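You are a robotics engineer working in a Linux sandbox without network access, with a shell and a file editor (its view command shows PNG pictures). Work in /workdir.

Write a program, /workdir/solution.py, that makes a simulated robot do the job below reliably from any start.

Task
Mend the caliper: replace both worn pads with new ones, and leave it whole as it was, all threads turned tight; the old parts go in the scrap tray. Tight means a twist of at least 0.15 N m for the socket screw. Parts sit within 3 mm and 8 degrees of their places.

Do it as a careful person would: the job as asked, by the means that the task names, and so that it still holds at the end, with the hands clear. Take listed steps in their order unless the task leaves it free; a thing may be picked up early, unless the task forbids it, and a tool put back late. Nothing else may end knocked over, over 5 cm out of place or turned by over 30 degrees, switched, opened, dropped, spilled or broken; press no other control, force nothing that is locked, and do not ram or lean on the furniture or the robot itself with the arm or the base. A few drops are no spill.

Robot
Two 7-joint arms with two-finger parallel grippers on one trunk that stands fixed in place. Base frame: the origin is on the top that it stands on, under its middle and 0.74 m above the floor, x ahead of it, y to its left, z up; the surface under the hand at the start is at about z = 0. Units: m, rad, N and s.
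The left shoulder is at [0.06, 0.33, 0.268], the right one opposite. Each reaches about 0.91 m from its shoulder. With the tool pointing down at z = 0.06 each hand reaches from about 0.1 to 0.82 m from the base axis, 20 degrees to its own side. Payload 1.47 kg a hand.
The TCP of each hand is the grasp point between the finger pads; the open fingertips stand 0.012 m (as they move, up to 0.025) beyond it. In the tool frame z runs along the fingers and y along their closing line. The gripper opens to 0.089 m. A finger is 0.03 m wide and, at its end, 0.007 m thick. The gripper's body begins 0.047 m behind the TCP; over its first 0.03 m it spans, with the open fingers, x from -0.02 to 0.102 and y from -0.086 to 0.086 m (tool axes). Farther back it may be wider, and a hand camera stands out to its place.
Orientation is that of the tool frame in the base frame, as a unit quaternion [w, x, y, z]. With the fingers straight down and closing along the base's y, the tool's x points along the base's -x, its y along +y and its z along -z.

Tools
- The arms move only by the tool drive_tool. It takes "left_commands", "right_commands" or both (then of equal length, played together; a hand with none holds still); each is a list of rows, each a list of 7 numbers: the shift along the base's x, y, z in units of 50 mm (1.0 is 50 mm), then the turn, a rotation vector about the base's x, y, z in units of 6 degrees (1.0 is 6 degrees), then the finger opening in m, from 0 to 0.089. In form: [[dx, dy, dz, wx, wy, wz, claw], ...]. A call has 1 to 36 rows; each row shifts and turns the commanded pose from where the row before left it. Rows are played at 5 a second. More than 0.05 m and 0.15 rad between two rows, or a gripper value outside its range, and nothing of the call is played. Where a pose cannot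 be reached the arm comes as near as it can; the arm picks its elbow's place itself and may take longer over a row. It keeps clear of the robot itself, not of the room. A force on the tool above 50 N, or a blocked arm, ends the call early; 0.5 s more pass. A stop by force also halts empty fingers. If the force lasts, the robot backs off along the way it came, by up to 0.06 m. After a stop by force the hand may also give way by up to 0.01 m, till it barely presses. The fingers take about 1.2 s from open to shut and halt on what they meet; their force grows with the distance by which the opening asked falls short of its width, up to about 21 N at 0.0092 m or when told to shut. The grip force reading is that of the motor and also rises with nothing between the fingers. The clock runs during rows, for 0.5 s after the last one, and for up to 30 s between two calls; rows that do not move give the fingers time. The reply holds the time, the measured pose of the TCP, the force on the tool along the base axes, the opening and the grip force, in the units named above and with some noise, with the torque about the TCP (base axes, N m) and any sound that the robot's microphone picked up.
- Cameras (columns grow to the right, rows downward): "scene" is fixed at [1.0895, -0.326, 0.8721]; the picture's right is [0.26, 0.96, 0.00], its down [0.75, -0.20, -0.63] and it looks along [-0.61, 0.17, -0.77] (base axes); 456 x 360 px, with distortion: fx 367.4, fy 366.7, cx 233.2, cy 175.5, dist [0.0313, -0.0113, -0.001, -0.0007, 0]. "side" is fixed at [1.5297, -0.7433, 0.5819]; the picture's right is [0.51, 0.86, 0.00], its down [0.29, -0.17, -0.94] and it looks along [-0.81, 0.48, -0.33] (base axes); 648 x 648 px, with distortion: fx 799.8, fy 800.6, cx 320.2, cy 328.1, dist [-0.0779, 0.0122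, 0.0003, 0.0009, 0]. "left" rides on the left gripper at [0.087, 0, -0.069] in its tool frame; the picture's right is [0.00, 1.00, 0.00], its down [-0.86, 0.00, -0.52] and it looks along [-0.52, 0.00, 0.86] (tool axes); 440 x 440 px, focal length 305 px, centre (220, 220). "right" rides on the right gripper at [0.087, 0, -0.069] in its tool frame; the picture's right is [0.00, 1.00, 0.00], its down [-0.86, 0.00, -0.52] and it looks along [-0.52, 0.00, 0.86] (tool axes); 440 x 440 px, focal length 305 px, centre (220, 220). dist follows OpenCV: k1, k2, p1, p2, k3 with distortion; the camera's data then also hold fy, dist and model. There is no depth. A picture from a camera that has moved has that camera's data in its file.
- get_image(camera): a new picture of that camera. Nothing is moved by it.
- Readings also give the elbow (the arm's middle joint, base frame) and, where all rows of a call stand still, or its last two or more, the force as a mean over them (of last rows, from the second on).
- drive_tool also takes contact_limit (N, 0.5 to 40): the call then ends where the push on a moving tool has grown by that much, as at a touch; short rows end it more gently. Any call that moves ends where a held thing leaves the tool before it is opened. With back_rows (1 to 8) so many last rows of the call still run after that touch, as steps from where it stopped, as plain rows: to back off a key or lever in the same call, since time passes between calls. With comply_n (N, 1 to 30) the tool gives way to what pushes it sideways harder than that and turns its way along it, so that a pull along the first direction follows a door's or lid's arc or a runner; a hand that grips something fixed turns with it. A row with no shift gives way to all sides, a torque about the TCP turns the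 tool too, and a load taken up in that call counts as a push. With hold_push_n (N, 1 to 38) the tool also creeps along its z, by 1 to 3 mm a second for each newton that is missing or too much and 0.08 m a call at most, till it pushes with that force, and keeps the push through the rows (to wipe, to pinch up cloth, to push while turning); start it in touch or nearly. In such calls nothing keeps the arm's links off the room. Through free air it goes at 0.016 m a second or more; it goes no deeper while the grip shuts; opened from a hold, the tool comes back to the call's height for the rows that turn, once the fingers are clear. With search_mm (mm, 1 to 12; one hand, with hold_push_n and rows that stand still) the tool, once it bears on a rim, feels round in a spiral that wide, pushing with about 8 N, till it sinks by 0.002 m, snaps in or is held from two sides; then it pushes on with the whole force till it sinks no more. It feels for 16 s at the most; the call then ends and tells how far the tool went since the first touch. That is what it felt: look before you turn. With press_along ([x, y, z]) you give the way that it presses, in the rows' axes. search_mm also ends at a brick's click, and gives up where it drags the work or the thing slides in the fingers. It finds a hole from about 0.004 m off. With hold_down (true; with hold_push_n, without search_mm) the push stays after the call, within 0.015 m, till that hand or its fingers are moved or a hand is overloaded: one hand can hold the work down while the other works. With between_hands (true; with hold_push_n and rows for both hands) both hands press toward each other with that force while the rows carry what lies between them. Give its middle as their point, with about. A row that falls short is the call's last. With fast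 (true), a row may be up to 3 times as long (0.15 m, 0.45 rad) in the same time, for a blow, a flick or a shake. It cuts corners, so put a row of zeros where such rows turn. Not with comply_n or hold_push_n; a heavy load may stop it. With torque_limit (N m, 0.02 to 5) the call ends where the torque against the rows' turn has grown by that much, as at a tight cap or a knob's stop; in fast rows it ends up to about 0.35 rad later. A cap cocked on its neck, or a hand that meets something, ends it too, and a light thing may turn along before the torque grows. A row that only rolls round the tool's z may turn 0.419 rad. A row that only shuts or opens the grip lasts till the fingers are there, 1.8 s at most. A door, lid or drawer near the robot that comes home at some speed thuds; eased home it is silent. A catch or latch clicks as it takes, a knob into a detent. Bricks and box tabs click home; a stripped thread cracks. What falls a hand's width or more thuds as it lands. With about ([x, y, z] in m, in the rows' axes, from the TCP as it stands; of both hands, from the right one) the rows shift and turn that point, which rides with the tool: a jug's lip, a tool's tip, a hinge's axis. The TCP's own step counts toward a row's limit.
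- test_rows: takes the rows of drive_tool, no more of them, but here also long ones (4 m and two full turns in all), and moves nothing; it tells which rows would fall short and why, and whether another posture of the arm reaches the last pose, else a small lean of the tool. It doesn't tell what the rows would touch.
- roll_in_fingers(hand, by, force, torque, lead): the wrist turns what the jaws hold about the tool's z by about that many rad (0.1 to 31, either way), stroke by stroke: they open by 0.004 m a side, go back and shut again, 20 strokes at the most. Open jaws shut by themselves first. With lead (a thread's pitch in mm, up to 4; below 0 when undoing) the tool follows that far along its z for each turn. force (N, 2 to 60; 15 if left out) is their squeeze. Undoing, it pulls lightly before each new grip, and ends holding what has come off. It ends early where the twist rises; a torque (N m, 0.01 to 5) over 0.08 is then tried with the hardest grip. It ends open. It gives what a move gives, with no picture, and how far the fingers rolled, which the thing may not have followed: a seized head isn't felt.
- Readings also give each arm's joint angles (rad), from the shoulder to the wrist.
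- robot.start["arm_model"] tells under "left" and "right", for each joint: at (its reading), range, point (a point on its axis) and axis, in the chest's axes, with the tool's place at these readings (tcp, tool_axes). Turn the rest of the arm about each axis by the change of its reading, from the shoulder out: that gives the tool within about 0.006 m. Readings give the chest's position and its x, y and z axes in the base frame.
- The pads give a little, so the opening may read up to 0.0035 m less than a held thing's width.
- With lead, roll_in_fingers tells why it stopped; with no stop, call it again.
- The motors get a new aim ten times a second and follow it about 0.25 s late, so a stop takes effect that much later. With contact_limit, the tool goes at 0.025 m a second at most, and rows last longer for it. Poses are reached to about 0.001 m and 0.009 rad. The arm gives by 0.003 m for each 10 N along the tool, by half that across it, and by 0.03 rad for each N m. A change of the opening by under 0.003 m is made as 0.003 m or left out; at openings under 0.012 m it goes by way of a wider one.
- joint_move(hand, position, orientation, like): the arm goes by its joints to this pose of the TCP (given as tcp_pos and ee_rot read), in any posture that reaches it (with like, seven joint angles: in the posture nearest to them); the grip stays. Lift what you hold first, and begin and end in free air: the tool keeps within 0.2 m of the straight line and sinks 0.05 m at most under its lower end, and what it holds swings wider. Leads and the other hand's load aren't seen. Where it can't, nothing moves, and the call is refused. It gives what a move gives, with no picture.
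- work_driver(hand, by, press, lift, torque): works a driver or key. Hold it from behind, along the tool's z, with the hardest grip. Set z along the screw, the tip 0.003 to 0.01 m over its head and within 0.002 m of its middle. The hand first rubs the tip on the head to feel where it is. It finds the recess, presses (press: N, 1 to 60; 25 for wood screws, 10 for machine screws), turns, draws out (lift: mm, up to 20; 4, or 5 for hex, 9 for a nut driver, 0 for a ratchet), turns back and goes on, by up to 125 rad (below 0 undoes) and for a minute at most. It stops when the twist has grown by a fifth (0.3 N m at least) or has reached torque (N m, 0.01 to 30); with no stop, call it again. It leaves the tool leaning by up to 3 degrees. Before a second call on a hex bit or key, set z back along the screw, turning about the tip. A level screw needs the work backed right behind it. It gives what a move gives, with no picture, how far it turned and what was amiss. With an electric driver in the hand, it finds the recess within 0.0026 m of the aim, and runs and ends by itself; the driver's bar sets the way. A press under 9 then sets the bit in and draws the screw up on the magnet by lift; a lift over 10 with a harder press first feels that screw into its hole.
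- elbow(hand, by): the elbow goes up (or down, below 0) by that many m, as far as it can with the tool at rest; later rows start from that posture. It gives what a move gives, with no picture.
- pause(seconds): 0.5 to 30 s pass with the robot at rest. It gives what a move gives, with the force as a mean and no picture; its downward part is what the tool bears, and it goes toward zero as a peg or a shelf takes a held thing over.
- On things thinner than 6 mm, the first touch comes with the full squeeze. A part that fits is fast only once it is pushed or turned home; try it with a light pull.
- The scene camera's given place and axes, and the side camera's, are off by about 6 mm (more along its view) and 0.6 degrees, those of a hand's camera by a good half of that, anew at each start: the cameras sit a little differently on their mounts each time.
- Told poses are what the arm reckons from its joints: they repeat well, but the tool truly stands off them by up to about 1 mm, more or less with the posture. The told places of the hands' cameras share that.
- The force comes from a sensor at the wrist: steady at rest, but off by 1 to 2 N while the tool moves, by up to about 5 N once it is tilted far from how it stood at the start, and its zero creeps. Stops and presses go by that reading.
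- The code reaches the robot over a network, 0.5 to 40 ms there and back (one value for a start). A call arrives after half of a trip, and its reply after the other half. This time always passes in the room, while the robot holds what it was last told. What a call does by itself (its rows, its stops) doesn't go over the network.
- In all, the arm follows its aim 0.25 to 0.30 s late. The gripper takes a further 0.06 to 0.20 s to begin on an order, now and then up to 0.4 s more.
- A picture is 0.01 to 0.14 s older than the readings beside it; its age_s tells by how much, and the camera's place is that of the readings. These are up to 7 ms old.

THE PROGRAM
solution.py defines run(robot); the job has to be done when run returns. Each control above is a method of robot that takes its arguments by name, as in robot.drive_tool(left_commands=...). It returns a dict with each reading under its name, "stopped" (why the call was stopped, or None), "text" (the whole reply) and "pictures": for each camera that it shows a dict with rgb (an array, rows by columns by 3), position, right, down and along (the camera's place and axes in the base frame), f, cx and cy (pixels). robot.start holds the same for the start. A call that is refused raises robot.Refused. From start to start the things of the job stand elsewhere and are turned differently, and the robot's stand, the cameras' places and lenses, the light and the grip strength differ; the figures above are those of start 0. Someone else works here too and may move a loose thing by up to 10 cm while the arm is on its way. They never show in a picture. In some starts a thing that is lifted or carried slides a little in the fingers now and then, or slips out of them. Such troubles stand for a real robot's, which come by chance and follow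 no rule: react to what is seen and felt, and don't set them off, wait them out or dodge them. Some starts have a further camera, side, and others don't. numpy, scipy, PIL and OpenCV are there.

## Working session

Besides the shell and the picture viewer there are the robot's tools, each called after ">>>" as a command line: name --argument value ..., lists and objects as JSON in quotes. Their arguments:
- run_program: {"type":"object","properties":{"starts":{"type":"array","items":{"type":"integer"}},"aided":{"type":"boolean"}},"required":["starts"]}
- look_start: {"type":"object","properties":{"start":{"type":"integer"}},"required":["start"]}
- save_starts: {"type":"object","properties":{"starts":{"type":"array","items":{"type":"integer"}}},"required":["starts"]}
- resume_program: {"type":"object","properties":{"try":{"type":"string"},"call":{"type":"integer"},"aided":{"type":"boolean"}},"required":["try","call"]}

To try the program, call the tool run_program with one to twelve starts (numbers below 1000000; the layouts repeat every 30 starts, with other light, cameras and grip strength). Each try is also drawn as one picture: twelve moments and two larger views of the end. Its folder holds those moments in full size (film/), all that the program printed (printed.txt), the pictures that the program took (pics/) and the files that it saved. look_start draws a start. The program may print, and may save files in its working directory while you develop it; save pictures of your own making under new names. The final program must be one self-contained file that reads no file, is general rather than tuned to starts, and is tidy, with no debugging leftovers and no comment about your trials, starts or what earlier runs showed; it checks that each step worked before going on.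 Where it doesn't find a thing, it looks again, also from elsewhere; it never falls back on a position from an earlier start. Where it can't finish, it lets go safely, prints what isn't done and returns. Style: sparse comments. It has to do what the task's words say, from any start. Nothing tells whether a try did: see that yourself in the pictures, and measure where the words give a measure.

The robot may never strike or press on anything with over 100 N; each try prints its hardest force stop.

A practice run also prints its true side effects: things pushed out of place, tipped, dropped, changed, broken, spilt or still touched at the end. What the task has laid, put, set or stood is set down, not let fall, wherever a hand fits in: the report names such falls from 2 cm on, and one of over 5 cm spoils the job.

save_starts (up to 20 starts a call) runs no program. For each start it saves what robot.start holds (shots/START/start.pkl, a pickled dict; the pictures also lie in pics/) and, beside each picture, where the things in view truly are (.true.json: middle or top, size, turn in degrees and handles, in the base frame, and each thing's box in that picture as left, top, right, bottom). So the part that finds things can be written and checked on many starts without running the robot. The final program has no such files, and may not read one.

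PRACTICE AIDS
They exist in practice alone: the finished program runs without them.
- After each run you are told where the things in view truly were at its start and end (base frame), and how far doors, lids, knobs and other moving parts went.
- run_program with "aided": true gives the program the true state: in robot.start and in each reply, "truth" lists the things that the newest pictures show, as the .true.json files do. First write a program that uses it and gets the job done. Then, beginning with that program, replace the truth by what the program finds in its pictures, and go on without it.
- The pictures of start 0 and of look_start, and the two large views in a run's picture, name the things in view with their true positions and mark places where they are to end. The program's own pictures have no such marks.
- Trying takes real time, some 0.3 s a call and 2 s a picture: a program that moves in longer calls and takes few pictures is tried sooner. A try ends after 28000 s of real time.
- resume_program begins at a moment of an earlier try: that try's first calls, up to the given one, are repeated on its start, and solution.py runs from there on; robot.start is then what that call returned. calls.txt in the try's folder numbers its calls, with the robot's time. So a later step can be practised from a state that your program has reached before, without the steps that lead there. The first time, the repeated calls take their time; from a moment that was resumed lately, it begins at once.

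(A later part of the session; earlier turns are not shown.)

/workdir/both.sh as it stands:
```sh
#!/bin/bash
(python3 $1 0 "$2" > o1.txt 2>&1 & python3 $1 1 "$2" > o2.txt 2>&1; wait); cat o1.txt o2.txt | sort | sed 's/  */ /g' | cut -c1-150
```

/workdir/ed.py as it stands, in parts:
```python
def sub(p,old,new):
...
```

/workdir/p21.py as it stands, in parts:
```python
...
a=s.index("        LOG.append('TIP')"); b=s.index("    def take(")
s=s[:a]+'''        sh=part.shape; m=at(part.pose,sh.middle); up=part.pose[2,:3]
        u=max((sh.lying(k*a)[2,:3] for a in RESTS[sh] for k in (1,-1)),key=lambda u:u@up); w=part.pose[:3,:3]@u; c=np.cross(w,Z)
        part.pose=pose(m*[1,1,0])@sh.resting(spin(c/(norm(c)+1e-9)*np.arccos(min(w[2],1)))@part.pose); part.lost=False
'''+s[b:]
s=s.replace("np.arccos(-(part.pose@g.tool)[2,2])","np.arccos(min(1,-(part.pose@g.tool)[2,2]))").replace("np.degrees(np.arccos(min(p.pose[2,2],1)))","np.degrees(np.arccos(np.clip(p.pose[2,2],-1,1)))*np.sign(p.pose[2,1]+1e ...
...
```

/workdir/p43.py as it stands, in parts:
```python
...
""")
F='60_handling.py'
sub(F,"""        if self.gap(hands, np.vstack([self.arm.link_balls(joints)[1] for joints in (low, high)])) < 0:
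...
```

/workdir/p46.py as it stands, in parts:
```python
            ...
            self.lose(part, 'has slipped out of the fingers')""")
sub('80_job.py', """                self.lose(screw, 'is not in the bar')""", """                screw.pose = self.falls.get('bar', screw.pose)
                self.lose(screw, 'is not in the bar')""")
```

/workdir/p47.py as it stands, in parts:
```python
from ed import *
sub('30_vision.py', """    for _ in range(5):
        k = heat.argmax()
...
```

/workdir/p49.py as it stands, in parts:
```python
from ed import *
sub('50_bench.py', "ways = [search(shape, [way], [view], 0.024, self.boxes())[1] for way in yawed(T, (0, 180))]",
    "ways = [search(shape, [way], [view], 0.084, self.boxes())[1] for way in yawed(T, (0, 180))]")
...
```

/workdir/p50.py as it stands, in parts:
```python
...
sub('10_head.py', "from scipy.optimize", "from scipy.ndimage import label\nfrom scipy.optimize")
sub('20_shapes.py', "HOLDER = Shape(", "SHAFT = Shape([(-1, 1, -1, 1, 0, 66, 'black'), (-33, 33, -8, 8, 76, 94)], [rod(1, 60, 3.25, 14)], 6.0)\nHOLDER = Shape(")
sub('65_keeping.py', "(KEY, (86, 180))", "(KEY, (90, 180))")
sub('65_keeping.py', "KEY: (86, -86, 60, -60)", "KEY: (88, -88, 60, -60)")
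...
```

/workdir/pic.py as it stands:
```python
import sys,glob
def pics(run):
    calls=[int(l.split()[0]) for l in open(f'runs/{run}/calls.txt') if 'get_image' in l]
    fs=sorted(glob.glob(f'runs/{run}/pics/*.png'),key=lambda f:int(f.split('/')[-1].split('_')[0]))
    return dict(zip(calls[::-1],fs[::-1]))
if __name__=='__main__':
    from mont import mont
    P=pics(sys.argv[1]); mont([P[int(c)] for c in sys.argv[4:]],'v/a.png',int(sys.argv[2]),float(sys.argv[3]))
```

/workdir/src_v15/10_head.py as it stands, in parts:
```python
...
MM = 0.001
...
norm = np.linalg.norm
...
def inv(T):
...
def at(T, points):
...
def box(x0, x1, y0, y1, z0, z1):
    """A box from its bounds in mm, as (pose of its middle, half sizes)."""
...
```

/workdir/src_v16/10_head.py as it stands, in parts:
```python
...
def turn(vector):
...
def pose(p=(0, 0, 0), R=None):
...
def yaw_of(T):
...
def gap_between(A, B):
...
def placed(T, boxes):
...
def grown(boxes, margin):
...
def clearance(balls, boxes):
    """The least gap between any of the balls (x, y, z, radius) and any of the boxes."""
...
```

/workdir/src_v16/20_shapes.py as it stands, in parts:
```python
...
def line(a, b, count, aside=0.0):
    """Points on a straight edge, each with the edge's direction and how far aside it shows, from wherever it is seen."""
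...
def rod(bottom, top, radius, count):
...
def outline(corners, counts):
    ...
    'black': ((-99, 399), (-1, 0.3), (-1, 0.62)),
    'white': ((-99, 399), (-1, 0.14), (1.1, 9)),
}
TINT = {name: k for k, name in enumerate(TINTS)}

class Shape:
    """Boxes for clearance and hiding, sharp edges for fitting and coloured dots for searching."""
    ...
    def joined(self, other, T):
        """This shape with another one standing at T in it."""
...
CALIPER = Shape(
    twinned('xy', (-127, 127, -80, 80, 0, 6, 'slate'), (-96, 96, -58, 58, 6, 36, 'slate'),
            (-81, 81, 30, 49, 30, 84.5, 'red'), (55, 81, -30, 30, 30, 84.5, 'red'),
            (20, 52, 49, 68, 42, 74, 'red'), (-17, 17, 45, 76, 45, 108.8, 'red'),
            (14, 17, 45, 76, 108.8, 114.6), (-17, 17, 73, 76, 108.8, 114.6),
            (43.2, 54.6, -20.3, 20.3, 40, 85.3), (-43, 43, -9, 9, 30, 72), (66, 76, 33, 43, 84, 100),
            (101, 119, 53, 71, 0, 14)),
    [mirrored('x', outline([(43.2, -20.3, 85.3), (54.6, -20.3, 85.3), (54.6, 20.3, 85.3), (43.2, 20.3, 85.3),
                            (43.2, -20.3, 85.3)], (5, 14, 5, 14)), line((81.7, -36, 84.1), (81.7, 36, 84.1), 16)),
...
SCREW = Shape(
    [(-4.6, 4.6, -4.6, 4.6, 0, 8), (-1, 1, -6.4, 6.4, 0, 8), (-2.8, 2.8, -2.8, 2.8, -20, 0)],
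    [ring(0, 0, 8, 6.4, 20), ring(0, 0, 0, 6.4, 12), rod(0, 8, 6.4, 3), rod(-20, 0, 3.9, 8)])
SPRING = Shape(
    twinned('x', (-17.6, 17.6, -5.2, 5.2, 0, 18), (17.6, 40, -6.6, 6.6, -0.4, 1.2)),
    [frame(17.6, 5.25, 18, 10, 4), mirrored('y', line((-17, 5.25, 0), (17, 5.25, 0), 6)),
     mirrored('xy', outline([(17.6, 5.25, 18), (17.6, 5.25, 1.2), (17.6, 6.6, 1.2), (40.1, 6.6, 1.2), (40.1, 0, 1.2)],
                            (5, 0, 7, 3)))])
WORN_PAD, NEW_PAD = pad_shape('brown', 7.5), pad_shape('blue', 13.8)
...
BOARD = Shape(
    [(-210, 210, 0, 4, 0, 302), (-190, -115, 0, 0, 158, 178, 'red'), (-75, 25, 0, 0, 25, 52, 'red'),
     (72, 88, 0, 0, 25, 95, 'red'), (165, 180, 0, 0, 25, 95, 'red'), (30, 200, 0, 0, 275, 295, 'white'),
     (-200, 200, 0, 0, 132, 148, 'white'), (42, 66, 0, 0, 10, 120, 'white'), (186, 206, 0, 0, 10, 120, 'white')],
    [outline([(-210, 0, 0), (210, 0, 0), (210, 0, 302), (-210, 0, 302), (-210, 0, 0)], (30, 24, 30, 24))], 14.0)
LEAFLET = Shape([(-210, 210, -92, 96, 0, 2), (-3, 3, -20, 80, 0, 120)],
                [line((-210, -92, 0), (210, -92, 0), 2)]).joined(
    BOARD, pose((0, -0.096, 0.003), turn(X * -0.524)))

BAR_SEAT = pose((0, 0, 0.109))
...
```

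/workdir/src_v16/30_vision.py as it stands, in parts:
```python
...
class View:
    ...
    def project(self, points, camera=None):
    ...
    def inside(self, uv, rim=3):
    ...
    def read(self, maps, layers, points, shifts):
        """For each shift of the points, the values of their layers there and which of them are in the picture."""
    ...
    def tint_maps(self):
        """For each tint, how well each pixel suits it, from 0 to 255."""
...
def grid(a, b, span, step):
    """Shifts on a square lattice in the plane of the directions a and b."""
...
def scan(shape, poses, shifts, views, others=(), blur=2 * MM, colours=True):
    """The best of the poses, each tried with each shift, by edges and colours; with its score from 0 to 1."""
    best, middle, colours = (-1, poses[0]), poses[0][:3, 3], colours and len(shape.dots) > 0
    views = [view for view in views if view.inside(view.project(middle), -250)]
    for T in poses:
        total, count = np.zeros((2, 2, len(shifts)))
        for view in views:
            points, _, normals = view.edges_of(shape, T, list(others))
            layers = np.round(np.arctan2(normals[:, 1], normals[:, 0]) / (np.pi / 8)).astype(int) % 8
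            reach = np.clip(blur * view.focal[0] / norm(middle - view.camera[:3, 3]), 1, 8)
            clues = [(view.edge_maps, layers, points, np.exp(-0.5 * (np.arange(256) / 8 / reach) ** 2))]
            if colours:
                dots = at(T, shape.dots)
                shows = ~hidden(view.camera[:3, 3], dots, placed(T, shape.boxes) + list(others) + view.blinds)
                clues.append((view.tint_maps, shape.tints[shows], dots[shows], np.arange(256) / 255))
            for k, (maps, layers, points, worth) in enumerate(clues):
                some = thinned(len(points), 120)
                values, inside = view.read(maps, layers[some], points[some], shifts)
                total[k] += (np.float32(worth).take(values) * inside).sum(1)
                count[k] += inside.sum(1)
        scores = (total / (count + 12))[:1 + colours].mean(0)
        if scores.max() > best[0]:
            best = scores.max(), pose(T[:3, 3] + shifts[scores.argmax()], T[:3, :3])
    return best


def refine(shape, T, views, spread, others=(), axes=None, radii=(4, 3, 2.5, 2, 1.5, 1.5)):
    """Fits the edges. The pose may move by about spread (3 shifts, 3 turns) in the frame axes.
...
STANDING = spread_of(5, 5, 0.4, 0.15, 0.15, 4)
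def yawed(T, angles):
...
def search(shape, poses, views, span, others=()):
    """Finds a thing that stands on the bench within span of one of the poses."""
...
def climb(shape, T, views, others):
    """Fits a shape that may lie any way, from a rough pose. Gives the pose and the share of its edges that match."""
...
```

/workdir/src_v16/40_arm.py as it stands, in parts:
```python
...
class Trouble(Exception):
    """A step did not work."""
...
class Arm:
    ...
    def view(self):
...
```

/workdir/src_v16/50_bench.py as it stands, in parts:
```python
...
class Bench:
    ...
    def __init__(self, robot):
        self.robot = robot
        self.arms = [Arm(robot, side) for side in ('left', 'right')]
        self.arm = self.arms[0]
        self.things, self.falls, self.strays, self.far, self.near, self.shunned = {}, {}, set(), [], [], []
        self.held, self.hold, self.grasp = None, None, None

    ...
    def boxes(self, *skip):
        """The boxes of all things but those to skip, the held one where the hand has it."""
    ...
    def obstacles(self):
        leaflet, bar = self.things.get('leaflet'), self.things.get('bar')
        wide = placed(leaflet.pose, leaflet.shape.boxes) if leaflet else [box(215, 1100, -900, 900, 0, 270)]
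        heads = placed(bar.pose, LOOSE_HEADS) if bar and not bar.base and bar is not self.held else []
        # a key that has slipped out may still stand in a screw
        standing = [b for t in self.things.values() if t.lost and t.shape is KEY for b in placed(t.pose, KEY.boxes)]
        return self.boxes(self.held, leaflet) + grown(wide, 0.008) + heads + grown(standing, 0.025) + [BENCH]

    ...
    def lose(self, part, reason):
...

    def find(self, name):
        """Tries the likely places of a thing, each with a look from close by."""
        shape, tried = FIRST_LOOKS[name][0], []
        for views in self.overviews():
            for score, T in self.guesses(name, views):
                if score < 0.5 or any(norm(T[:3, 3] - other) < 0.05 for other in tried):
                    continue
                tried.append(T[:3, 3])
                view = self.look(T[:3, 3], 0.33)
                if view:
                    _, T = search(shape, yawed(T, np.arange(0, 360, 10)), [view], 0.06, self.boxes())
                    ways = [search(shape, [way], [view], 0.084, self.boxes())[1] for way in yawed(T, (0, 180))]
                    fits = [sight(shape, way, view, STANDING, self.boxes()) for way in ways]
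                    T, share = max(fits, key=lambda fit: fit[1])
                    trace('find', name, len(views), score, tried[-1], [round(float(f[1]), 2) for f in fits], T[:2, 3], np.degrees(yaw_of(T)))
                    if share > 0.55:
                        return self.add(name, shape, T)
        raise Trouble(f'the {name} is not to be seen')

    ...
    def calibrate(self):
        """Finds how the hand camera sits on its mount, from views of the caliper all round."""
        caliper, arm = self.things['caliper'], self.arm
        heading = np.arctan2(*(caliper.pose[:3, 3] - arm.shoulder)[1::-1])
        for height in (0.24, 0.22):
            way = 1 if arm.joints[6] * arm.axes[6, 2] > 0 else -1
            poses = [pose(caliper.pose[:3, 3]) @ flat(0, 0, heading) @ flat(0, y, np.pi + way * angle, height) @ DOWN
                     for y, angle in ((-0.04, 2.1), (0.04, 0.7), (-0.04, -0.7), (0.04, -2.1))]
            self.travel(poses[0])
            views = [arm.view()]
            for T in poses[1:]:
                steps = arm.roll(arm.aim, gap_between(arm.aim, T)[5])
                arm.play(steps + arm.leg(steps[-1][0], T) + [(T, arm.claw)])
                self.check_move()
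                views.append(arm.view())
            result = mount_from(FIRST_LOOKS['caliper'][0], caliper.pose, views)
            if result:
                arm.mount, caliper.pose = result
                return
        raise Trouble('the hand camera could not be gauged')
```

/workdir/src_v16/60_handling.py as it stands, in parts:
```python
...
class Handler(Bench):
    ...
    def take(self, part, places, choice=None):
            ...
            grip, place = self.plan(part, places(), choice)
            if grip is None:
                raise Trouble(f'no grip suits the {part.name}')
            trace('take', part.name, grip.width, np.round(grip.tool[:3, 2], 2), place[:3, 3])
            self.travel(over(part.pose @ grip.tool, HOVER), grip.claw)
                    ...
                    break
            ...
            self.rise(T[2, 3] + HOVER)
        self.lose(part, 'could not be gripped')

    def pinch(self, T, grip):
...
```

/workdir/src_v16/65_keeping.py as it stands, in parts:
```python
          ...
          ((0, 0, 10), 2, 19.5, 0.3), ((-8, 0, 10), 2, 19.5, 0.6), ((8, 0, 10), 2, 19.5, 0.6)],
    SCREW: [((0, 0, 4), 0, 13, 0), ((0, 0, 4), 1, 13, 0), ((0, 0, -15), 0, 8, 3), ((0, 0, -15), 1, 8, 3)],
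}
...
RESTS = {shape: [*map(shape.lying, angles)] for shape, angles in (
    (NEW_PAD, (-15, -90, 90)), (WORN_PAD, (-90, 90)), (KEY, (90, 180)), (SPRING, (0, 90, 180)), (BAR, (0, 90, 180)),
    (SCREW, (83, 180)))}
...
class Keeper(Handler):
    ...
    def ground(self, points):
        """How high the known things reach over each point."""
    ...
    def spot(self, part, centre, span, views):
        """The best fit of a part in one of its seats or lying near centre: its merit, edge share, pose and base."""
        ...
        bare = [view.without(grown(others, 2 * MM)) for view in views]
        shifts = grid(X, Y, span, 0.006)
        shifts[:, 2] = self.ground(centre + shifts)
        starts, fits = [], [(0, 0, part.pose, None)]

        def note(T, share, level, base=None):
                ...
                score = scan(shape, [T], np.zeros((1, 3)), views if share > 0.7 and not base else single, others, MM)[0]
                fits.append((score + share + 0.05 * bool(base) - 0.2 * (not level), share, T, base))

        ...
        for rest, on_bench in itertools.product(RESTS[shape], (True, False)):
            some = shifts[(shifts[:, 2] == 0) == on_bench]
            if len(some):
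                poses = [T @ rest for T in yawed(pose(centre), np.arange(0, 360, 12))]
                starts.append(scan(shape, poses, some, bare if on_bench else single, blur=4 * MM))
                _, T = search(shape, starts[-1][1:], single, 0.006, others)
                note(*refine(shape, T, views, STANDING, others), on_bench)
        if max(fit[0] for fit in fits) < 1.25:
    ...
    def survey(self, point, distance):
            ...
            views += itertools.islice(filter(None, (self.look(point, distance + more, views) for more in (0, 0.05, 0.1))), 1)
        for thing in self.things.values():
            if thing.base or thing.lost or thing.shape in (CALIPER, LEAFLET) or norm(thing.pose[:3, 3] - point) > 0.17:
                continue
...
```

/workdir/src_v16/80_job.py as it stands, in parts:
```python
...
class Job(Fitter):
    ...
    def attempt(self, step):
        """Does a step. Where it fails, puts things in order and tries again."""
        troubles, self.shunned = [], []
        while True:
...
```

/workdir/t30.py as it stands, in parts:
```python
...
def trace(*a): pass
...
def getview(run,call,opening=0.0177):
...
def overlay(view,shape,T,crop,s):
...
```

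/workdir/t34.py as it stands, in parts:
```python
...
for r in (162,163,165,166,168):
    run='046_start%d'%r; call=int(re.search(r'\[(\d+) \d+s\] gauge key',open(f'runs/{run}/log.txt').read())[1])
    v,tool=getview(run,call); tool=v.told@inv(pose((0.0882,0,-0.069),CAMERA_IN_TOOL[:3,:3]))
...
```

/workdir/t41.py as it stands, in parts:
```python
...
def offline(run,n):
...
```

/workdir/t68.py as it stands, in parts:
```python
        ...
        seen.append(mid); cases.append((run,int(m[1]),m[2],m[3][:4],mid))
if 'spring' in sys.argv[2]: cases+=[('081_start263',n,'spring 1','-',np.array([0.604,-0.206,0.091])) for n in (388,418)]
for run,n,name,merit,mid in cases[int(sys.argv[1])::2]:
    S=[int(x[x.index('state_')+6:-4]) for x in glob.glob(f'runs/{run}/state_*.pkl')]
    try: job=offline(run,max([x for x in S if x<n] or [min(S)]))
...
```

```bash
cd /workdir && cat > p51.py <<'EOF'
from ed import *
sub('20_shapes.py', "    'white': ((-99, 399), (-1, 0.14), (1.1, 9)),\n", "    'white': ((-99, 399), (-1, 0.14), (1.1, 9)),\n    'steel': ((-99, 399), (-1, 0.3), (0.2, 9)),\n")
sub('20_shapes.py', "[(-4.6, 4.6, -4.6, 4.6, 0, 8), (-1, 1, -6.4, 6.4, 0, 8), (-2.8, 2.8, -2.8, 2.8, -20, 0)],", "[(-4.6, 4.6, -4.6, 4.6, 0, 8, 'steel'), (-1, 1, -6.4, 6.4, 0, 8), (-2.8, 2.8, -2.8, 2.8, -20, 0, 'steel')],")
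sub('20_shapes.py', "rod(-20, 0, 3.9, 8)])", "rod(-20, 0, 3.9, 8)], 4.0)")
sub('20_shapes.py', "(-17.6, 17.6, -5.2, 5.2, 0, 18), (17.6", "(-17.6, 17.6, -5.2, 5.2, 0, 18, 'steel'), (17.6")
sub('20_shapes.py', "(5, 0, 7, 3)))])", "(5, 0, 7, 3)))], 5.0)")
sub('30_vision.py', "        scores = (total / (count + 12))[:1 + colours].mean(0)\n",
"""        scores = (total / (count + 12))[:1 + (colours and not steel)].mean(0)
        if steel:
            # grey is no sign of a steel part, but any other colour tells against one
            scores *= (total[1] + 3) / (count[1] + 3)
""")
sub('30_vision.py', "    views = [view for view in views if view.inside(view.project(middle), -250)]\n", "    views, steel = [view for view in views if view.inside(view.project(middle), -250)], all(shape.tints == TINT['steel'])\n")
sub('65_keeping.py', """                poses = [T @ rest for T in yawed(pose(centre), np.arange(0, 360, 12))]
                starts.append(scan(shape, poses, some, bare if on_bench else single, blur=4 * MM))
""", """                poses = [T @ rest for T in yawed(pose(centre), np.arange(0, 360, 2 * step / MM))]
                starts.append(scan(shape, poses, shifts, bare if on_bench else single, blur=step * 0.6))
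""")
sub('65_keeping.py', """            some = shifts[(shifts[:, 2] == 0) == on_bench]
            if len(some):
""", """            step = 0.006 if on_bench else 0.003
            shifts = grid(X, Y, span, step)
            shifts[:, 2] = self.ground(centre + shifts)
            shifts = shifts[(shifts[:, 2] == 0) == on_bench]
            if len(shifts):
""")
sub('65_keeping.py', """        shifts = grid(X, Y, span, 0.006)
        shifts[:, 2] = self.ground(centre + shifts)
        starts""", "        starts")
sub('65_keeping.py', "- 0.2 * (not level), share", "- (0.1 if share > 0.78 else 0.2) * (not level), share")
EOF
python3 p51.py; export OMP_NUM_THREADS=1; ./both.sh t68.py 'spring|screw' > m2.txt; cat m2.txt
```

```text
070221 255 spring 2 1.40 0.0071 | [1.38 0.84] 1 | [1.48 0.87] 0 | 7
070222 222 spring 1 1.54 0.0063 | [1.45 0.83] 0 | [1.54 0.83] 0 | 10
070222 254 spring 1 1.59 0.009 | [1.5 0.91] 0 | [1.6 0.88] 0 | 9
071229 217 spring 2 1.47 0.0067 | [1.39 0.8 ] 0 | [1.47 0.83] 0 | 9
071229 251 spring 2 1.53 0.0088 | [1.47 0.87] 0 | [1.54 0.85] 0 | 8
075234 540 spring 1 1.37 0.0073 | [1.2 0.71] 0 | [1.3 0.66] 0 | 12
075234 585 spring 1 1.40 0.0072 | [1.24 0.69] 0 | [1.39 0.66] 0 | 12
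075254 602 spring 1 1.50 0.0094 | [1.5 0.84] 0 | [1.5 0.77] 0 | 8
075254 636 spring 1 1.42 0.0066 | [1.29 0.7 ] 0 | [1.43 0.72] 0 | 7
075299 475 spring 2 1.42 0.0069 | [1.3 0.74] 0 | [1.5 0.76] 0 | 8
076299 515 spring 2 1.64 0.0082 | [1.52 0.87] 0 | [1.65 0.91] 0 | 10
077241 512 screw 1 1.03 0.0202 | [0.69 0.53] 122 | [0.86 0.52] 37 | 6
077241 524 screw 1 1.31 0.0048 | [1.17 0.65] 13 | [1.34 0.79] 0 | 6
081257 228 spring 1 1.23 0.0068 | [1.1 0.65] 0 | [1.16 0.57] 0 | 13
081257 264 spring 1 1.19 0.0987 | [0.72 0.51] 148 | [0.85 0.6 ] 0 | 16
081263 210 spring 2 1.26 0.0071 | [1.29 0.76] 0 | [1.25 0.63] 0 | 10
081263 241 spring 2 1.33 0.0063 | [1.08 0.64] 0 | [1.34 0.73] 0 | 8
081263 388 spring 1 - 0.091 | [0.72 0.58] 75 | [0.63 0.45] 117 | 14
081263 418 spring 1 - 0.091 | [0.87 0.65] 119 | [0.4 0.29] 119 | 11
081264 700 screw 1 1.31 0.0846 | [0.88 0.66] 93 | [0.91 0.63] 35 | 6
081265 460 spring 1 1.53 0.0087 | [1.41 0.85] 1 | [1.51 0.82] 0 | 8
081266 728 spring 2 1.49 0.0062 | [1.43 0.87] 1 | [1.55 0.87] 0 | 8
081267 670 screw 1 1.29 0.0045 | [0.98 0.62] 0 | [1.28 0.75] 0 | 4
081267 703 screw 1 1.31 0.005 | [1.12 0.7 ] 0 | [1.33 0.77] 0 | 5
081270 312 spring 1 1.31 0.1037 | [0.69 0.54] 54 | [0.68 0.4 ] 70 | 14
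081273 214 spring 2 1.53 0.009 | [1.48 0.85] 0 | [1.53 0.85] 0 | 9
081273 397 spring 2 1.36 0.0912 | [1.33 0.81] 2 | [1.31 0.81] 2 | 16
081277 210 spring 2 1.48 0.0066 | [1.38 0.84] 0 | [1.5 0.83] 0 | 7
081277 252 spring 2 1.44 0.0087 | [1.51 0.86] 0 | [1.44 0.79] 0 | 7
```

```bash
cd /workdir && cat > t69.py <<'EOF'
from t41 import *
ims=[]
for run,n,mid in (('081_start257',264,None),('081_start270',312,None),('081_start263',388,np.array([0.604,-0.206,0.091]))):
    S=[int(x[x.index('state_')+6:-4]) for x in glob.glob(f'runs/{run}/state_*.pkl')]
    job=offline(run,max(x for x in S if x<n))
    if mid is None:
        l=[l for l in open(f'runs/{run}/log.txt') if l.startswith(f'[{n} ') and 'hunt' in l][0]; print(l); mid=np.array(l.split('[')[2].split(']')[0].split(),float)
    print(at(inv(job.things['caliper'].pose),mid), job.ground(mid[None]))
    cs=sorted(c for c in pics(run) if c<=n)[-3:]
    row=[]
    for v in [getview(run,c,0.089)[0] for c in cs]:
        u,w=np.clip(v.project(mid).astype(int),100,340)
        row+=[v.rgb[w-100:w+100,u-100:u+100],np.dstack([v.tint_maps[TINT['steel']][w-100:w+100,u-100:u+100]]*3)]
    ims.append(np.hstack(row))
Image.fromarray(np.vstack(ims)).save('v/a.png')
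EOF
python3 t69.py
```

```text
[264 534s] hunt spring 1 1.1961 0.6093 caliper [0.5095 0.1972 0.0987] [[0.71, 0.71, -0.0], [-0.71, 0.71, -0.05], [-0.03, 0.04, 1.0]]

[-0.00012191 -0.02204295  0.09858875] [0.10813444]
[312 577s] hunt spring 1 1.3116 0.8307 None [ 0.5133 -0.145   0.1037] [[-0.67, 0.72, 0.2], [-0.73, -0.69, 0.01], [0.14, -0.14, 0.98]]

[0.03487043 0.03848701 0.10448367] [0.0837619]
[-0.07281832  0.01917377  0.09054724] [0.0849898]
```

View /workdir/v/a.png

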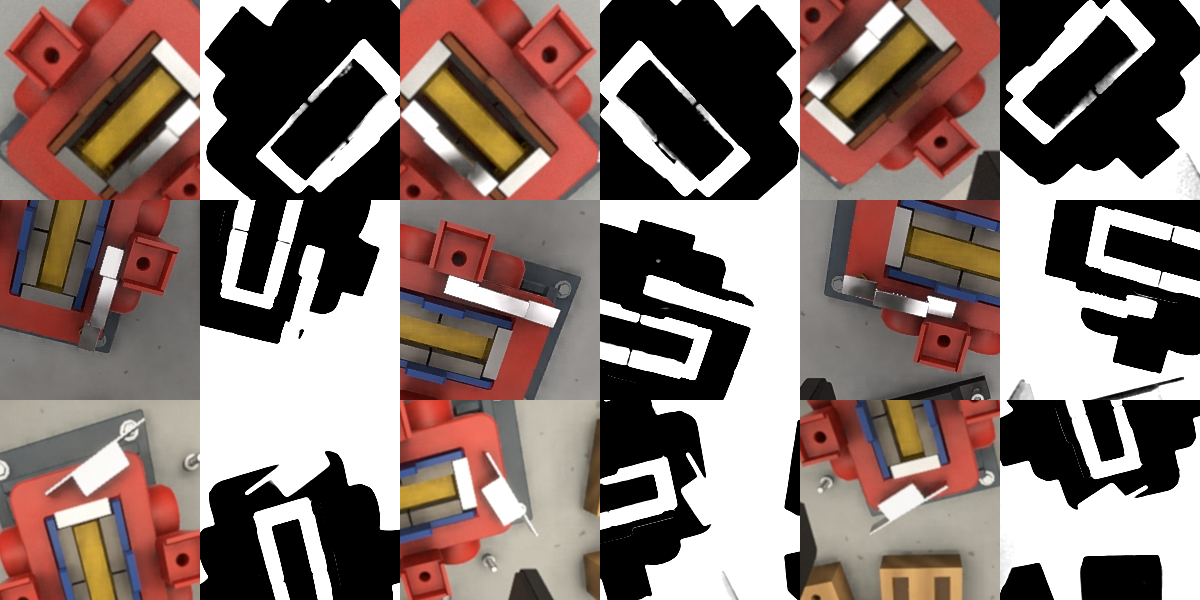

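```bash
cd /workdir && cat > t70.py <<'EOF'
from t41 import *
np.set_printoptions(precision=3,suppress=True,linewidth=200)
run,n,mid='081_start263',388,np.array([0.604,-0.206,0.091])
S=[int(x[x.index('state_')+6:-4]) for x in glob.glob(f'runs/{run}/state_*.pkl')]
job=offline(run,max(x for x in S if x<n)); job.things['spring 1'].lost=True
views=[getview(run,c,0.089)[0] for c in sorted(c for c in pics(run) if c<=n)[-3:]]
others=job.boxes(); ims=[]
for span in (0.012,0.084):
    centre=mid*[1,1,0]; shifts=grid(X,Y,span,0.003); shifts[:,2]=job.ground(centre+shifts); shifts=shifts[shifts[:,2]>0]
    s,T=scan(SPRING,[T@RESTS[SPRING][1] for T in yawed(pose(centre),np.arange(0,360,6))],shifts,views,blur=0.0018)
    s2,T2=search(SPRING,[T],views,0.006,others); T3,sh=refine(SPRING,T2,views,STANDING,others); T4,sh4=climb(SPRING,T,views,others)
    print(s,at(T,SPRING.middle),s2,sh,sh4,at(T4,SPRING.middle),T4[2,:3])
    ims.append(np.hstack([overlay(v,SPRING,T3,(0,0,440,300),1) for v in views]))
Image.fromarray(np.vstack(ims)).save('v/a.png')
EOF
python3 t70.py
```

```text
0.5487161754660488 [ 0.604 -0.206  0.092] 0.5475924304364813 0.5368852459016393 0.6777251184834123 [ 0.605 -0.206  0.094] [-0.22   0.952 -0.213]
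0.5487161754660488 [ 0.604 -0.206  0.092] 0.5475924304364813 0.5368852459016393 0.6777251184834123 [ 0.605 -0.206  0.094] [-0.22   0.952 -0.213]
```

```bash
cd /workdir && cat >> t70.py <<'EOF'
part=job.things['spring 1']; print(job.things['spring 2'].pose[:3,3])
for off in (0,0.011):
    part.pose=pose(mid+[0.02,0.03,0.1]); g=job.spot(part,(mid+off)*[1,1,0],0.084,views); print(g[:2])
for T in (T3,T4):
    points = np.c_[at(T, SPRING.edges[:, :3]), np.zeros(len(SPRING.edges))]; print(clearance(points,others))
EOF
python3 t70.py
```

```text
0.5487161754660488 [ 0.604 -0.206  0.092] 0.5475924304364813 0.5368852459016393 0.6777251184834123 [ 0.605 -0.206  0.094] [-0.22   0.952 -0.213]
0.5487161754660488 [ 0.604 -0.206  0.092] 0.5475924304364813 0.5368852459016393 0.6777251184834123 [ 0.605 -0.206  0.094] [-0.22   0.952 -0.213]
[0.172 0.14  0.   ]
spot spring 1 [(0.0, 0.0), (0.57, 0.37), (0.42, 0.26), (0.61, 0.46), (0.4, 0.27), (0.46, 0.29), (0.43, 0.33)]
(np.float64(0.6050596850598227), np.float64(0.4566929133858268))
spot spring 1 [(0.0, 0.0), (0.57, 0.37), (0.3, 0.19), (0.56, 0.4), (0.38, 0.29), (0.39, 0.25), (0.41, 0.34), (0.63, 0.45)]
(np.float64(0.6345427974121718), np.float64(0.44516129032258067))
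-0.004315326118604405
-0.004618955980772076
```

View /workdir/v/a.png

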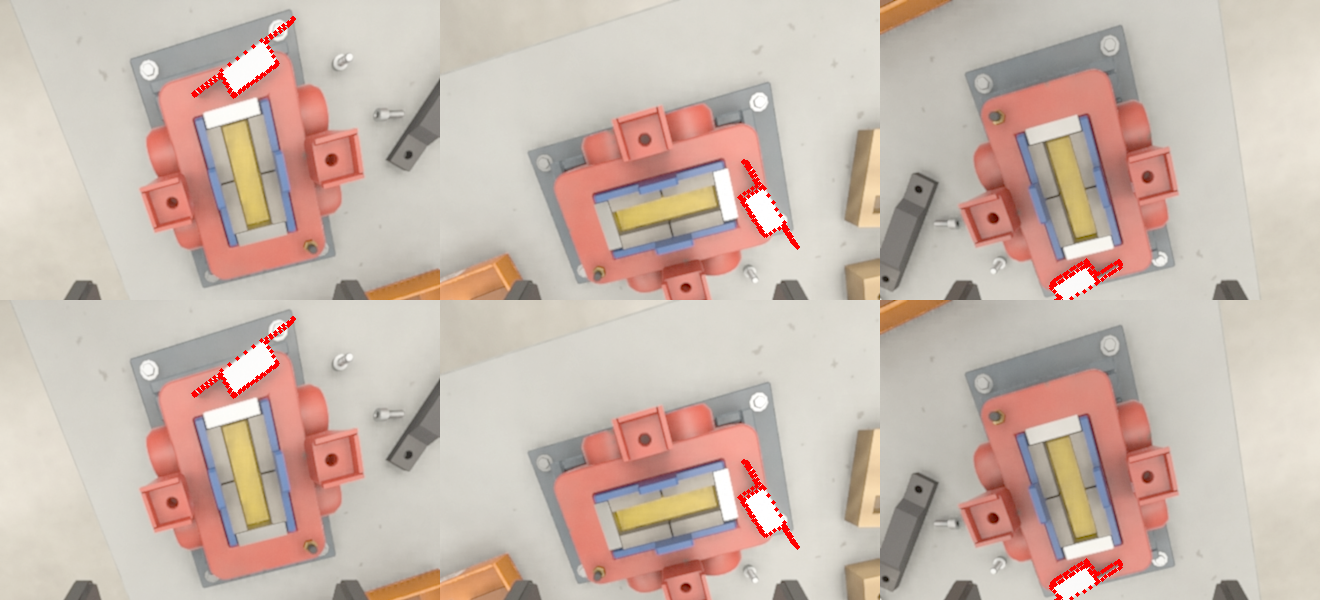

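```bash
cd /workdir && cat > t71.py <<'EOF'
from t41 import *
import t30
t30.trace=lambda *a:None
np.set_printoptions(precision=1,suppress=True,linewidth=200)
for f in sorted(glob.glob('runs/07[0168]*/log.txt')+glob.glob('runs/081*/log.txt'))[int(sys.argv[1])::4]:
    run=f.split('/')[1]
    S=sorted(int(x[x.index('state_')+6:-4]) for x in glob.glob(f'runs/{run}/state_*.pkl'))
    if not S: continue
    job=offline(run,S[0]); P=pics(run)
    views=[getview(run,c,0.089)[0] for c in sorted(P) if c<=S[0] and ('left' in P[c] or 'right' in P[c])]
    red=[]
    for sx,sy in ((1,1),(-1,-1),(1,-1),(-1,1)):
        p=at(job.things['caliper'].pose,[(sx*.071,sy*.038,0.087)])
        red.append(int(np.mean([v.read(v.tint_maps,TINT['red'],p,np.zeros((1,3)))[0] for v in views[1:5]])))
    L=job.things['leaflet']; out=[]
    for vs in (views[:1],views):
        _,T=scan(LEAFLET,yawed(L.pose,np.arange(-3,3.1,0.5)),grid(X,Y,0.016,0.002),vs,job.boxes(L),colours=False)
        T,share=refine(LEAFLET,T,vs,STANDING,job.boxes(L)); d=inv(L.pose)@T
        out+=['|',round(share,2),d[:2,3]*1000,round(np.degrees(yaw_of(d)),1)]
    print(run,red,len(views),*out)
EOF
export OMP_NUM_THREADS=1; ./both.sh t71.py
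```

```text
070_start211 [255, 0, 255, 191] 8 | 0.83 [-1.8 -3.5] 1.6 | 0.91 [-2.8 -3.6] 1.4
070_start212 [255, 0, 255, 255] 8 | 0.83 [-5.5 7.5] -0.4 | 0.93 [-5.9 7.7] -0.4
070_start215 [0, 255, 255, 191] 8 | 0.85 [-3.2 -1.2] -0.5 | 0.93 [-1.8 -2.2] -0.4
070_start216 [0, 255, 191, 191] 8 | 0.9 [ 2.9 -12.5] 0.5 | 0.86 [ -5.7 -11.7] 0.5
070_start219 [0, 255, 255, 255] 8 | 0.9 [-1.3 -4.9] -1.0 | 0.78 [1.6 3.3] -0.7
070_start220 [0, 255, 255, 255] 8 | 0.85 [-2.1 1.1] 0.4 | 0.8 [10.7 0.3] 0.7
071_start223 [255, 0, 255, 255] 8 | 0.81 [ 7.3 -8.4] -1.1 | 0.9 [-3.3 -8. ] -1.0
071_start224 [0, 255, 255, 255] 8 | 0.9 [-0.3 -1.6] 0.1 | 0.95 [-0.6 -2.1] 0.1
071_start227 [0, 191, 255, 191] 8 | 0.83 [-12.6 5.9] 0.2 | 0.88 [-4.5 6.3] 0.3
071_start228 [0, 255, 255, 255] 8 | 0.82 [-3.4 1.9] 1.5 | 0.79 [-3.1 2.8] 1.2
071_start231 [255, 0, 255, 255] 8 | 0.89 [-5.4 5.7] 1.7 | 0.95 [-5.5 5.5] 1.7
071_start232 [255, 0, 255, 255] 8 | 0.86 [-3.3 2. ] 0.4 | 0.94 [-1.9 1.7] 0.6
076_start238 [255, 0, 255, 255] 8 | 0.89 [-0.6 -4.3] -1.8 | 0.93 [-1.8 -5.2] -1.7
076_start241 [255, 0, 255, 191] 8 | 0.89 [-3. -2.5] -1.7 | 0.92 [-2. -2.4] -1.7
076_start244 [0, 255, 255, 255] 8 | 0.71 [-13.3 8.2] -0.7 | 0.7 [-4.1 9.2] -0.6
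076_start246 [0, 191, 255, 255] 8 | 0.83 [-9.1 0.6] 0.3 | 0.72 [-2.3 1.1] 0.2
076_start249 [0, 191, 255, 255] 8 | 0.88 [ 3.4 -5.7] -1.0 | 0.93 [ 1.1 -6.1] -1.0
076_start250 [1, 255, 255, 191] 8 | 0.84 [ 2.5 -1.8] -3.0 | 0.92 [ 4.4 -2. ] -2.7
078_start251 [0, 255, 191, 255] 8 | 0.9 [1. 5.6] -0.3 | 0.93 [0.9 5.7] -0.3
078_start252 [0, 191, 255, 255] 8 | 0.89 [-1.2 -9.1] 0.1 | 0.9 [-9.1 -8.8] 0.1
078_start256 [0, 255, 255, 255] 8 | 0.8 [11.3 -3.2] 0.8 | 0.87 [ 2.2 -2.3] 1.3
078_start260 [0, 255, 255, 255] 8 | 0.89 [-4. -4.3] 2.3 | 0.92 [-5.1 -4.1] 2.4
078_start261 [255, 0, 255, 255] 8 | 0.84 [ 1. -6.] 1.5 | 0.95 [ 0.5 -6.3] 1.5
081_start257 [0, 191, 255, 191] 8 | 0.82 [-3.4 2.9] -0.3 | 0.85 [-3. 3.5] 0.2
081_start263 [0, 255, 255, 255] 8 | 0.91 [1.5 4.9] 1.9 | 0.94 [2. 5.5] 1.9
081_start266 [255, 0, 255, 255] 8 | 0.86 [ 0. -5.] 1.6 | 0.94 [-0.7 -4.9] 1.4
081_start267 [0, 191, 255, 255] 8 | 0.82 [ 1.7 -1.2] 2.1 | 0.66 [12.4 0.2] 2.4
081_start271 [255, 63, 255, 255] 8 | 0.81 [-0.8 -2.5] 1.4 | 0.92 [-2. -3.] 1.3
081_start272 [255, 0, 255, 255] 8 | 0.79 [-10.8 10.6] -0.1 | 0.87 [-12.8 10.9] 0.1
```

```bash
cd /workdir && cat > p52.py <<'EOF'
from ed import *
sub('20_shapes.py', """(-43, 43, -9, 9, 30, 72), (66, 76, 33, 43, 84, 100),
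            (101, 119, 53, 71, 0, 14)),
""", """(-43, 43, -9, 9, 30, 72), (101, 119, 53, 71, 0, 14))
    + [(66, 76, 33, 43, 84, 100), (-76, -66, -43, -33, 84, 100)],
""")
sub('20_shapes.py', """LEAFLET = Shape([(-210, 210, -92, 96, 0, 2), (-3, 3, -20, 80, 0, 120)],
                [line((-210, -92, 0), (210, -92, 0), 2)]).joined(
    BOARD, pose((0, -0.096, 0.003), turn(X * -0.524)))
""", """BOARD_SEAT = pose((0, -0.096, 0.003), turn(X * -0.524))
LEAFLET = Shape([(-210, 210, -92, 96, 0, 2), (-3, 3, -20, 80, 0, 120)],
                [line((-210, -92, 0), (210, -92, 0), 2)]).joined(BOARD, BOARD_SEAT)
LEAFLET_BERTH = placed(BOARD_SEAT, [box(-218, 218, -8, 12, 55, 310)]) + [box(-11, 11, -28, 88, 0, 128)]
""")
sub('50_bench.py', "wide = placed(leaflet.pose, leaflet.shape.boxes) if leaflet", "berth = placed(leaflet.pose, LEAFLET_BERTH) if leaflet")
sub('50_bench.py', "return self.boxes(self.held, leaflet) + grown(wide, 0.008) + heads", "return self.boxes(self.held) + berth + heads")
sub('50_bench.py', """                arm.mount, caliper.pose = result
                return
""", """                arm.mount, caliper.pose = result
                views += filter(None, self.near)
                for view in views:
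                    view.camera = view.told @ arm.mount
                return self.trim_leaflet(views, 0.018)
""")
sub('50_bench.py', """    def find(self, name):
""", """    def trim_leaflet(self, views, span):
        leaflet = self.things['leaflet']
        poses, others = yawed(leaflet.pose, np.linspace(-200, 200, 15) * span), self.boxes(leaflet)
        _, T = scan(LEAFLET, poses, grid(X, Y, span, 0.002), views, others, colours=False)
        T, share = refine(LEAFLET, T, views, STANDING, others)
        trace('trim leaflet', share, gap_between(leaflet.pose, T))
        if share > 0.6:
            leaflet.pose = T

    def find(self, name):
""")
sub('50_bench.py', "self.things, self.falls, self.strays, self.far, self.near, self.shunned = {}, {}, set(), [], [], []",
    "self.things, self.falls, self.strays = {}, {}, set()\n        self.far, self.near, self.shunned, self.decoys = [], [], [], []")
sub('65_keeping.py', "((0, 0, -15), 0, 8, 3), ((0, 0, -15), 1, 8, 3)],", "((0, 0, -15), 0, 8, 3), ((0, 0, -15), 1, 8, 3),\n            ((0, 0, -6), 2, 28, 4)],")
EOF
python3 p52.py; sed -i 's/for vs in (views\[:1\],views)/for vs in (views[:5],views)/' t71.py;  export OMP_NUM_THREADS=1; ./both.sh t71.py | cut -d'|' -f2-
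```

```text
 0.88 [-3.3 -3.7] 1.4 | 0.91 [-2.8 -3.6] 1.4
 0.79 [3.4 8.7] 0.0 | 0.93 [-5.9 7.7] -0.4
 0.92 [-1.1 -1.6] -0.5 | 0.93 [-1.8 -2.2] -0.4
 0.81 [ -5.8 -12.2] 0.6 | 0.86 [ -5.7 -11.7] 0.5
 0.82 [-6. 5.6] -1.5 | 0.78 [1.6 3.3] -0.7
 0.87 [-2.2 0.6] 0.5 | 0.8 [10.7 0.3] 0.7
 0.89 [ 4.7 -8.1] -0.9 | 0.9 [-3.3 -8. ] -1.0
 0.96 [-0.5 -2.1] 0.3 | 0.95 [-0.6 -2.1] 0.1
 0.87 [-4.4 6.2] 0.2 | 0.88 [-4.5 6.3] 0.3
 0.79 [-13.7 3.3] 0.9 | 0.79 [-3.1 2.8] 1.2
 0.93 [-5.4 5.9] 1.8 | 0.95 [-5.5 5.5] 1.7
 0.94 [-2.1 2.1] 0.4 | 0.94 [-1.9 1.7] 0.6
 0.92 [-1.8 -5. ] -1.8 | 0.93 [-1.8 -5.2] -1.7
 0.92 [-2.7 -2.1] -1.8 | 0.92 [-2. -2.4] -1.7
 0.78 [ 5.2 10.8] -0.3 | 0.7 [-4.1 9.2] -0.6
 0.89 [-10.8 5.6] -0.2 | 0.72 [-2.3 1.1] 0.2
 0.89 [ 1.1 -5.9] -1.0 | 0.93 [ 1.1 -6.1] -1.0
 0.91 [ 3. -1.9] -2.9 | 0.92 [ 4.4 -2. ] -2.7
 0.93 [0.9 5.8] -0.3 | 0.93 [0.9 5.7] -0.3
 0.94 [-9.2 -8.9] 0.1 | 0.9 [-9.1 -8.8] 0.1
 0.87 [13. -0.1] 0.5 | 0.87 [ 2.2 -2.3] 1.3
 0.95 [-4.9 -4.3] 2.4 | 0.92 [-5.1 -4.1] 2.4
 0.89 [ 8. -5.5] 1.7 | 0.95 [ 0.5 -6.3] 1.5
 0.82 [9.4 4.2] 0.1 | 0.85 [-3. 3.5] 0.2
 0.93 [1.4 5.2] 2.0 | 0.94 [2. 5.5] 1.9
 0.93 [-1.3 -5.1] 1.5 | 0.94 [-0.7 -4.9] 1.4
 0.89 [13.9 3.6] 1.9 | 0.66 [12.4 0.2] 2.4
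 0.9 [-1.7 -3. ] 1.4 | 0.92 [-2. -3.] 1.3
 0.9 [-12.6 10.9] -0.0 | 0.87 [-12.8 10.9] 0.1
```

```bash
cd /workdir && cat > t72.py <<'EOF'
from t41 import *
import t30
t30.trace=lambda *a:None
np.set_printoptions(precision=3,suppress=True,linewidth=200)
def leaf(w,h):
    B=Shape([(-w,w,0,4,0,h)],[outline([(-w,0,0),(w,0,0),(w,0,h),(-w,0,h),(-w,0,0)],(30,24,30,24))])
    return Shape([(-w,w,-92,96,0,2),(-3,3,-20,80,0,120)],[line((-w,-92,0),(w,-92,0),2)]).joined(B,BOARD_SEAT)
sizes=[(210,302),(212,302),(213,302),(214,302),(215,302),(216,302)]
rows=[]
for f in sorted(glob.glob('runs/07[0168]*/log.txt')+glob.glob('runs/081*/log.txt'))[int(sys.argv[1])::6]:
    run=f.split('/')[1]
    S=sorted(int(x[x.index('state_')+6:-4]) for x in glob.glob(f'runs/{run}/state_*.pkl'))
    if not S: continue
    job=offline(run,S[0]); P=pics(run)
    views=[getview(run,c,0.089)[0] for c in sorted(P) if c<=S[0] and ('left' in P[c] or 'right' in P[c])]
    L=job.things['leaflet']; out=[]
    for s in sizes:
        sh=leaf(*s)
        _,T=scan(sh,yawed(L.pose,np.arange(-3,3.1,0.5)),grid(X,Y,0.016,0.002),views,job.boxes(L),colours=False)
        out.append(refine(sh,T,views,STANDING,job.boxes(L))[1])
    print(run,np.round(out,2))
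EOF
export OMP_NUM_THREADS=1; ./both.sh t72.py
```

```text
070_start211 [0.91 0.82 0.85 0.83 0.83 0.82]
070_start212 [0.93 0.86 0.82 0.83 0.8 0.79]
070_start217 [0.69 0.78 0.69 0.7 0.74 0.74]
070_start218 [0.93 0.89 0.81 0.88 0.8 0.86]
071_start223 [0.9 0.89 0.88 0.85 0.87 0.86]
071_start224 [0.95 0.86 0.72 0.73 0.8 0.8 ]
071_start229 [0.9 0.85 0.85 0.88 0.86 0.87]
071_start230 [0.6 0.62 0.59 0.55 0.55 0.62]
076_start238 [0.93 0.86 0.72 0.79 0.77 0.77]
076_start241 [0.92 0.85 0.83 0.82 0.82 0.81]
076_start247 [0.89 0.75 0.67 0.87 0.87 0.71]
076_start248 [0.95 0.83 0.86 0.86 0.86 0.84]
078_start251 [0.93 0.91 0.85 0.87 0.9 0.89]
078_start252 [0.9 0.93 0.87 0.9 0.9 0.87]
078_start258 [0.89 0.83 0.8 0.8 0.83 0.81]
078_start259 [0.86 0.86 0.75 0.84 0.81 0.86]
081_start257 [0.85 0.85 0.83 0.81 0.72 0.78]
081_start263 [0.94 0.89 0.82 0.85 0.85 0.84]
081_start268 [0.88 0.93 0.79 0.79 0.8 0.85]
081_start270 [0.91 0.9 0.82 0.8 0.81 0.82]
```

```bash
cd /workdir && cat > p53.py <<'EOF'
from ed import *
sub('65_keeping.py', """        for thing in self.things.values():
            if thing.base or thing.lost or thing.shape in (CALIPER, LEAFLET)""", """        if clearance(np.r_[point, 0][None], placed(self.things['leaflet'].pose, LEAFLET.boxes)) < 0.06:
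            self.trim_leaflet(views, 0.004)
        for thing in self.things.values():
            if thing.base or thing.lost or thing.shape in (CALIPER, LEAFLET)""")
sub('65_keeping.py', """                fits.append((score + share + 0.05 * bool(base) - (0.1 if share > 0.78 else 0.2) * (not level), share, T, base))
""", """                share -= 0.15 * any(norm(at(T, shape.middle) - decoy) < 0.012 for decoy in self.decoys)
                doubt = -0.05 if base else 0 if level else 0.1 if share > 0.78 else 0.2
                fits.append((score + share - doubt, share, T, base))
""")
sub('65_keeping.py', "note(*refine(shape, T, views, STANDING, others), on_bench)", "note(*refine(shape, T, views, STANDING, others), on_bench or shape is SPRING)")
sub('60_handling.py', """            if grip is None:
                raise Trouble(f'no grip suits the {part.name}')
""", """            if grip is None:
                break
""")
sub('60_handling.py', """        self.lose(part, 'could not be gripped')
""", """        self.decoys.append(at(part.pose, part.shape.middle))
        self.lose(part, 'could not be gripped')
""")
sub('80_job.py', "troubles, self.shunned = [], []", "troubles, self.shunned, self.decoys = [], [], []")
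EOF
python3 p53.py; ./rg.sh 077_start241 740 805 200 | grep -e hunt -e TROUBLE | head -5;  ./rg.sh 068_start210 200 258 200 | grep -e hunt -e TROUBLE | head -5; python3 pic.py 077_start241 3 1 800 802 804; cat t58.py
```

```text
[756 1348s] hunt screw 2 0.7956 0.48 None [ 0.0188 -0.2907 0.0045] [[0.1, 0.07, -0.99], [-0.54, 0.84, -0.0], [0.83, 0.54, 0.12]]
[768 1370s] hunt screw 2 1.2708 0.7614 None [ 0.3163 -0.5461 0.0113] [[0.5, 0.86, -0.02], [0.86, -0.5, -0.04], [-0.05, -0.0, -1.0]]
[804 1426s] TROUBLE no grip suits the screw 2
[243 464s] TROUBLE the worn pad 2 has slipped out of the fingers
[257 489s] hunt worn pad 2 1.4231 0.7816 None [0.2757 0.0184 0.0084] [[-0.41, -0.91, 0.0], [-0.03, 0.01, -1.0], [0.91, -0.41, -0.03]]
[257 489s] TROUBLE no grip suits the worn pad 2
from off import *
job=full('076_start241',335); bar=job.things['bar']
for ang in (180,90,-90):
  for yaw in (0,50,130,200):
    bar.pose=flat(0.4418,-0.5794,rad(yaw))@BAR.lying(ang); t=time.time()
    g,P=job.plan(bar,sum(job.homes(bar).values(),job.stops(bar)),job.pinches(bar))
    print(ang,yaw,g.point*1000,g.width,round(g.cost,2),'tip',at(g.tool,Z*tip_at(g.width))*1000,'tilt',round(np.degrees(np.arccos(P[2,2]))),'low',round(at(P,BAR.corners)[:,2].min()*1000,1),round(time.time()-t,1))Traceback (most recent call last):
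  File "/workdir/pic.py", line 8, in <module>
    P=pics(sys.argv[1]); mont([P[int(c)] for c in sys.argv[4:]],'v/a.png',int(sys.argv[2]),float(sys.argv[3]))
                               ~^^^^^^^^
KeyError: 800
```

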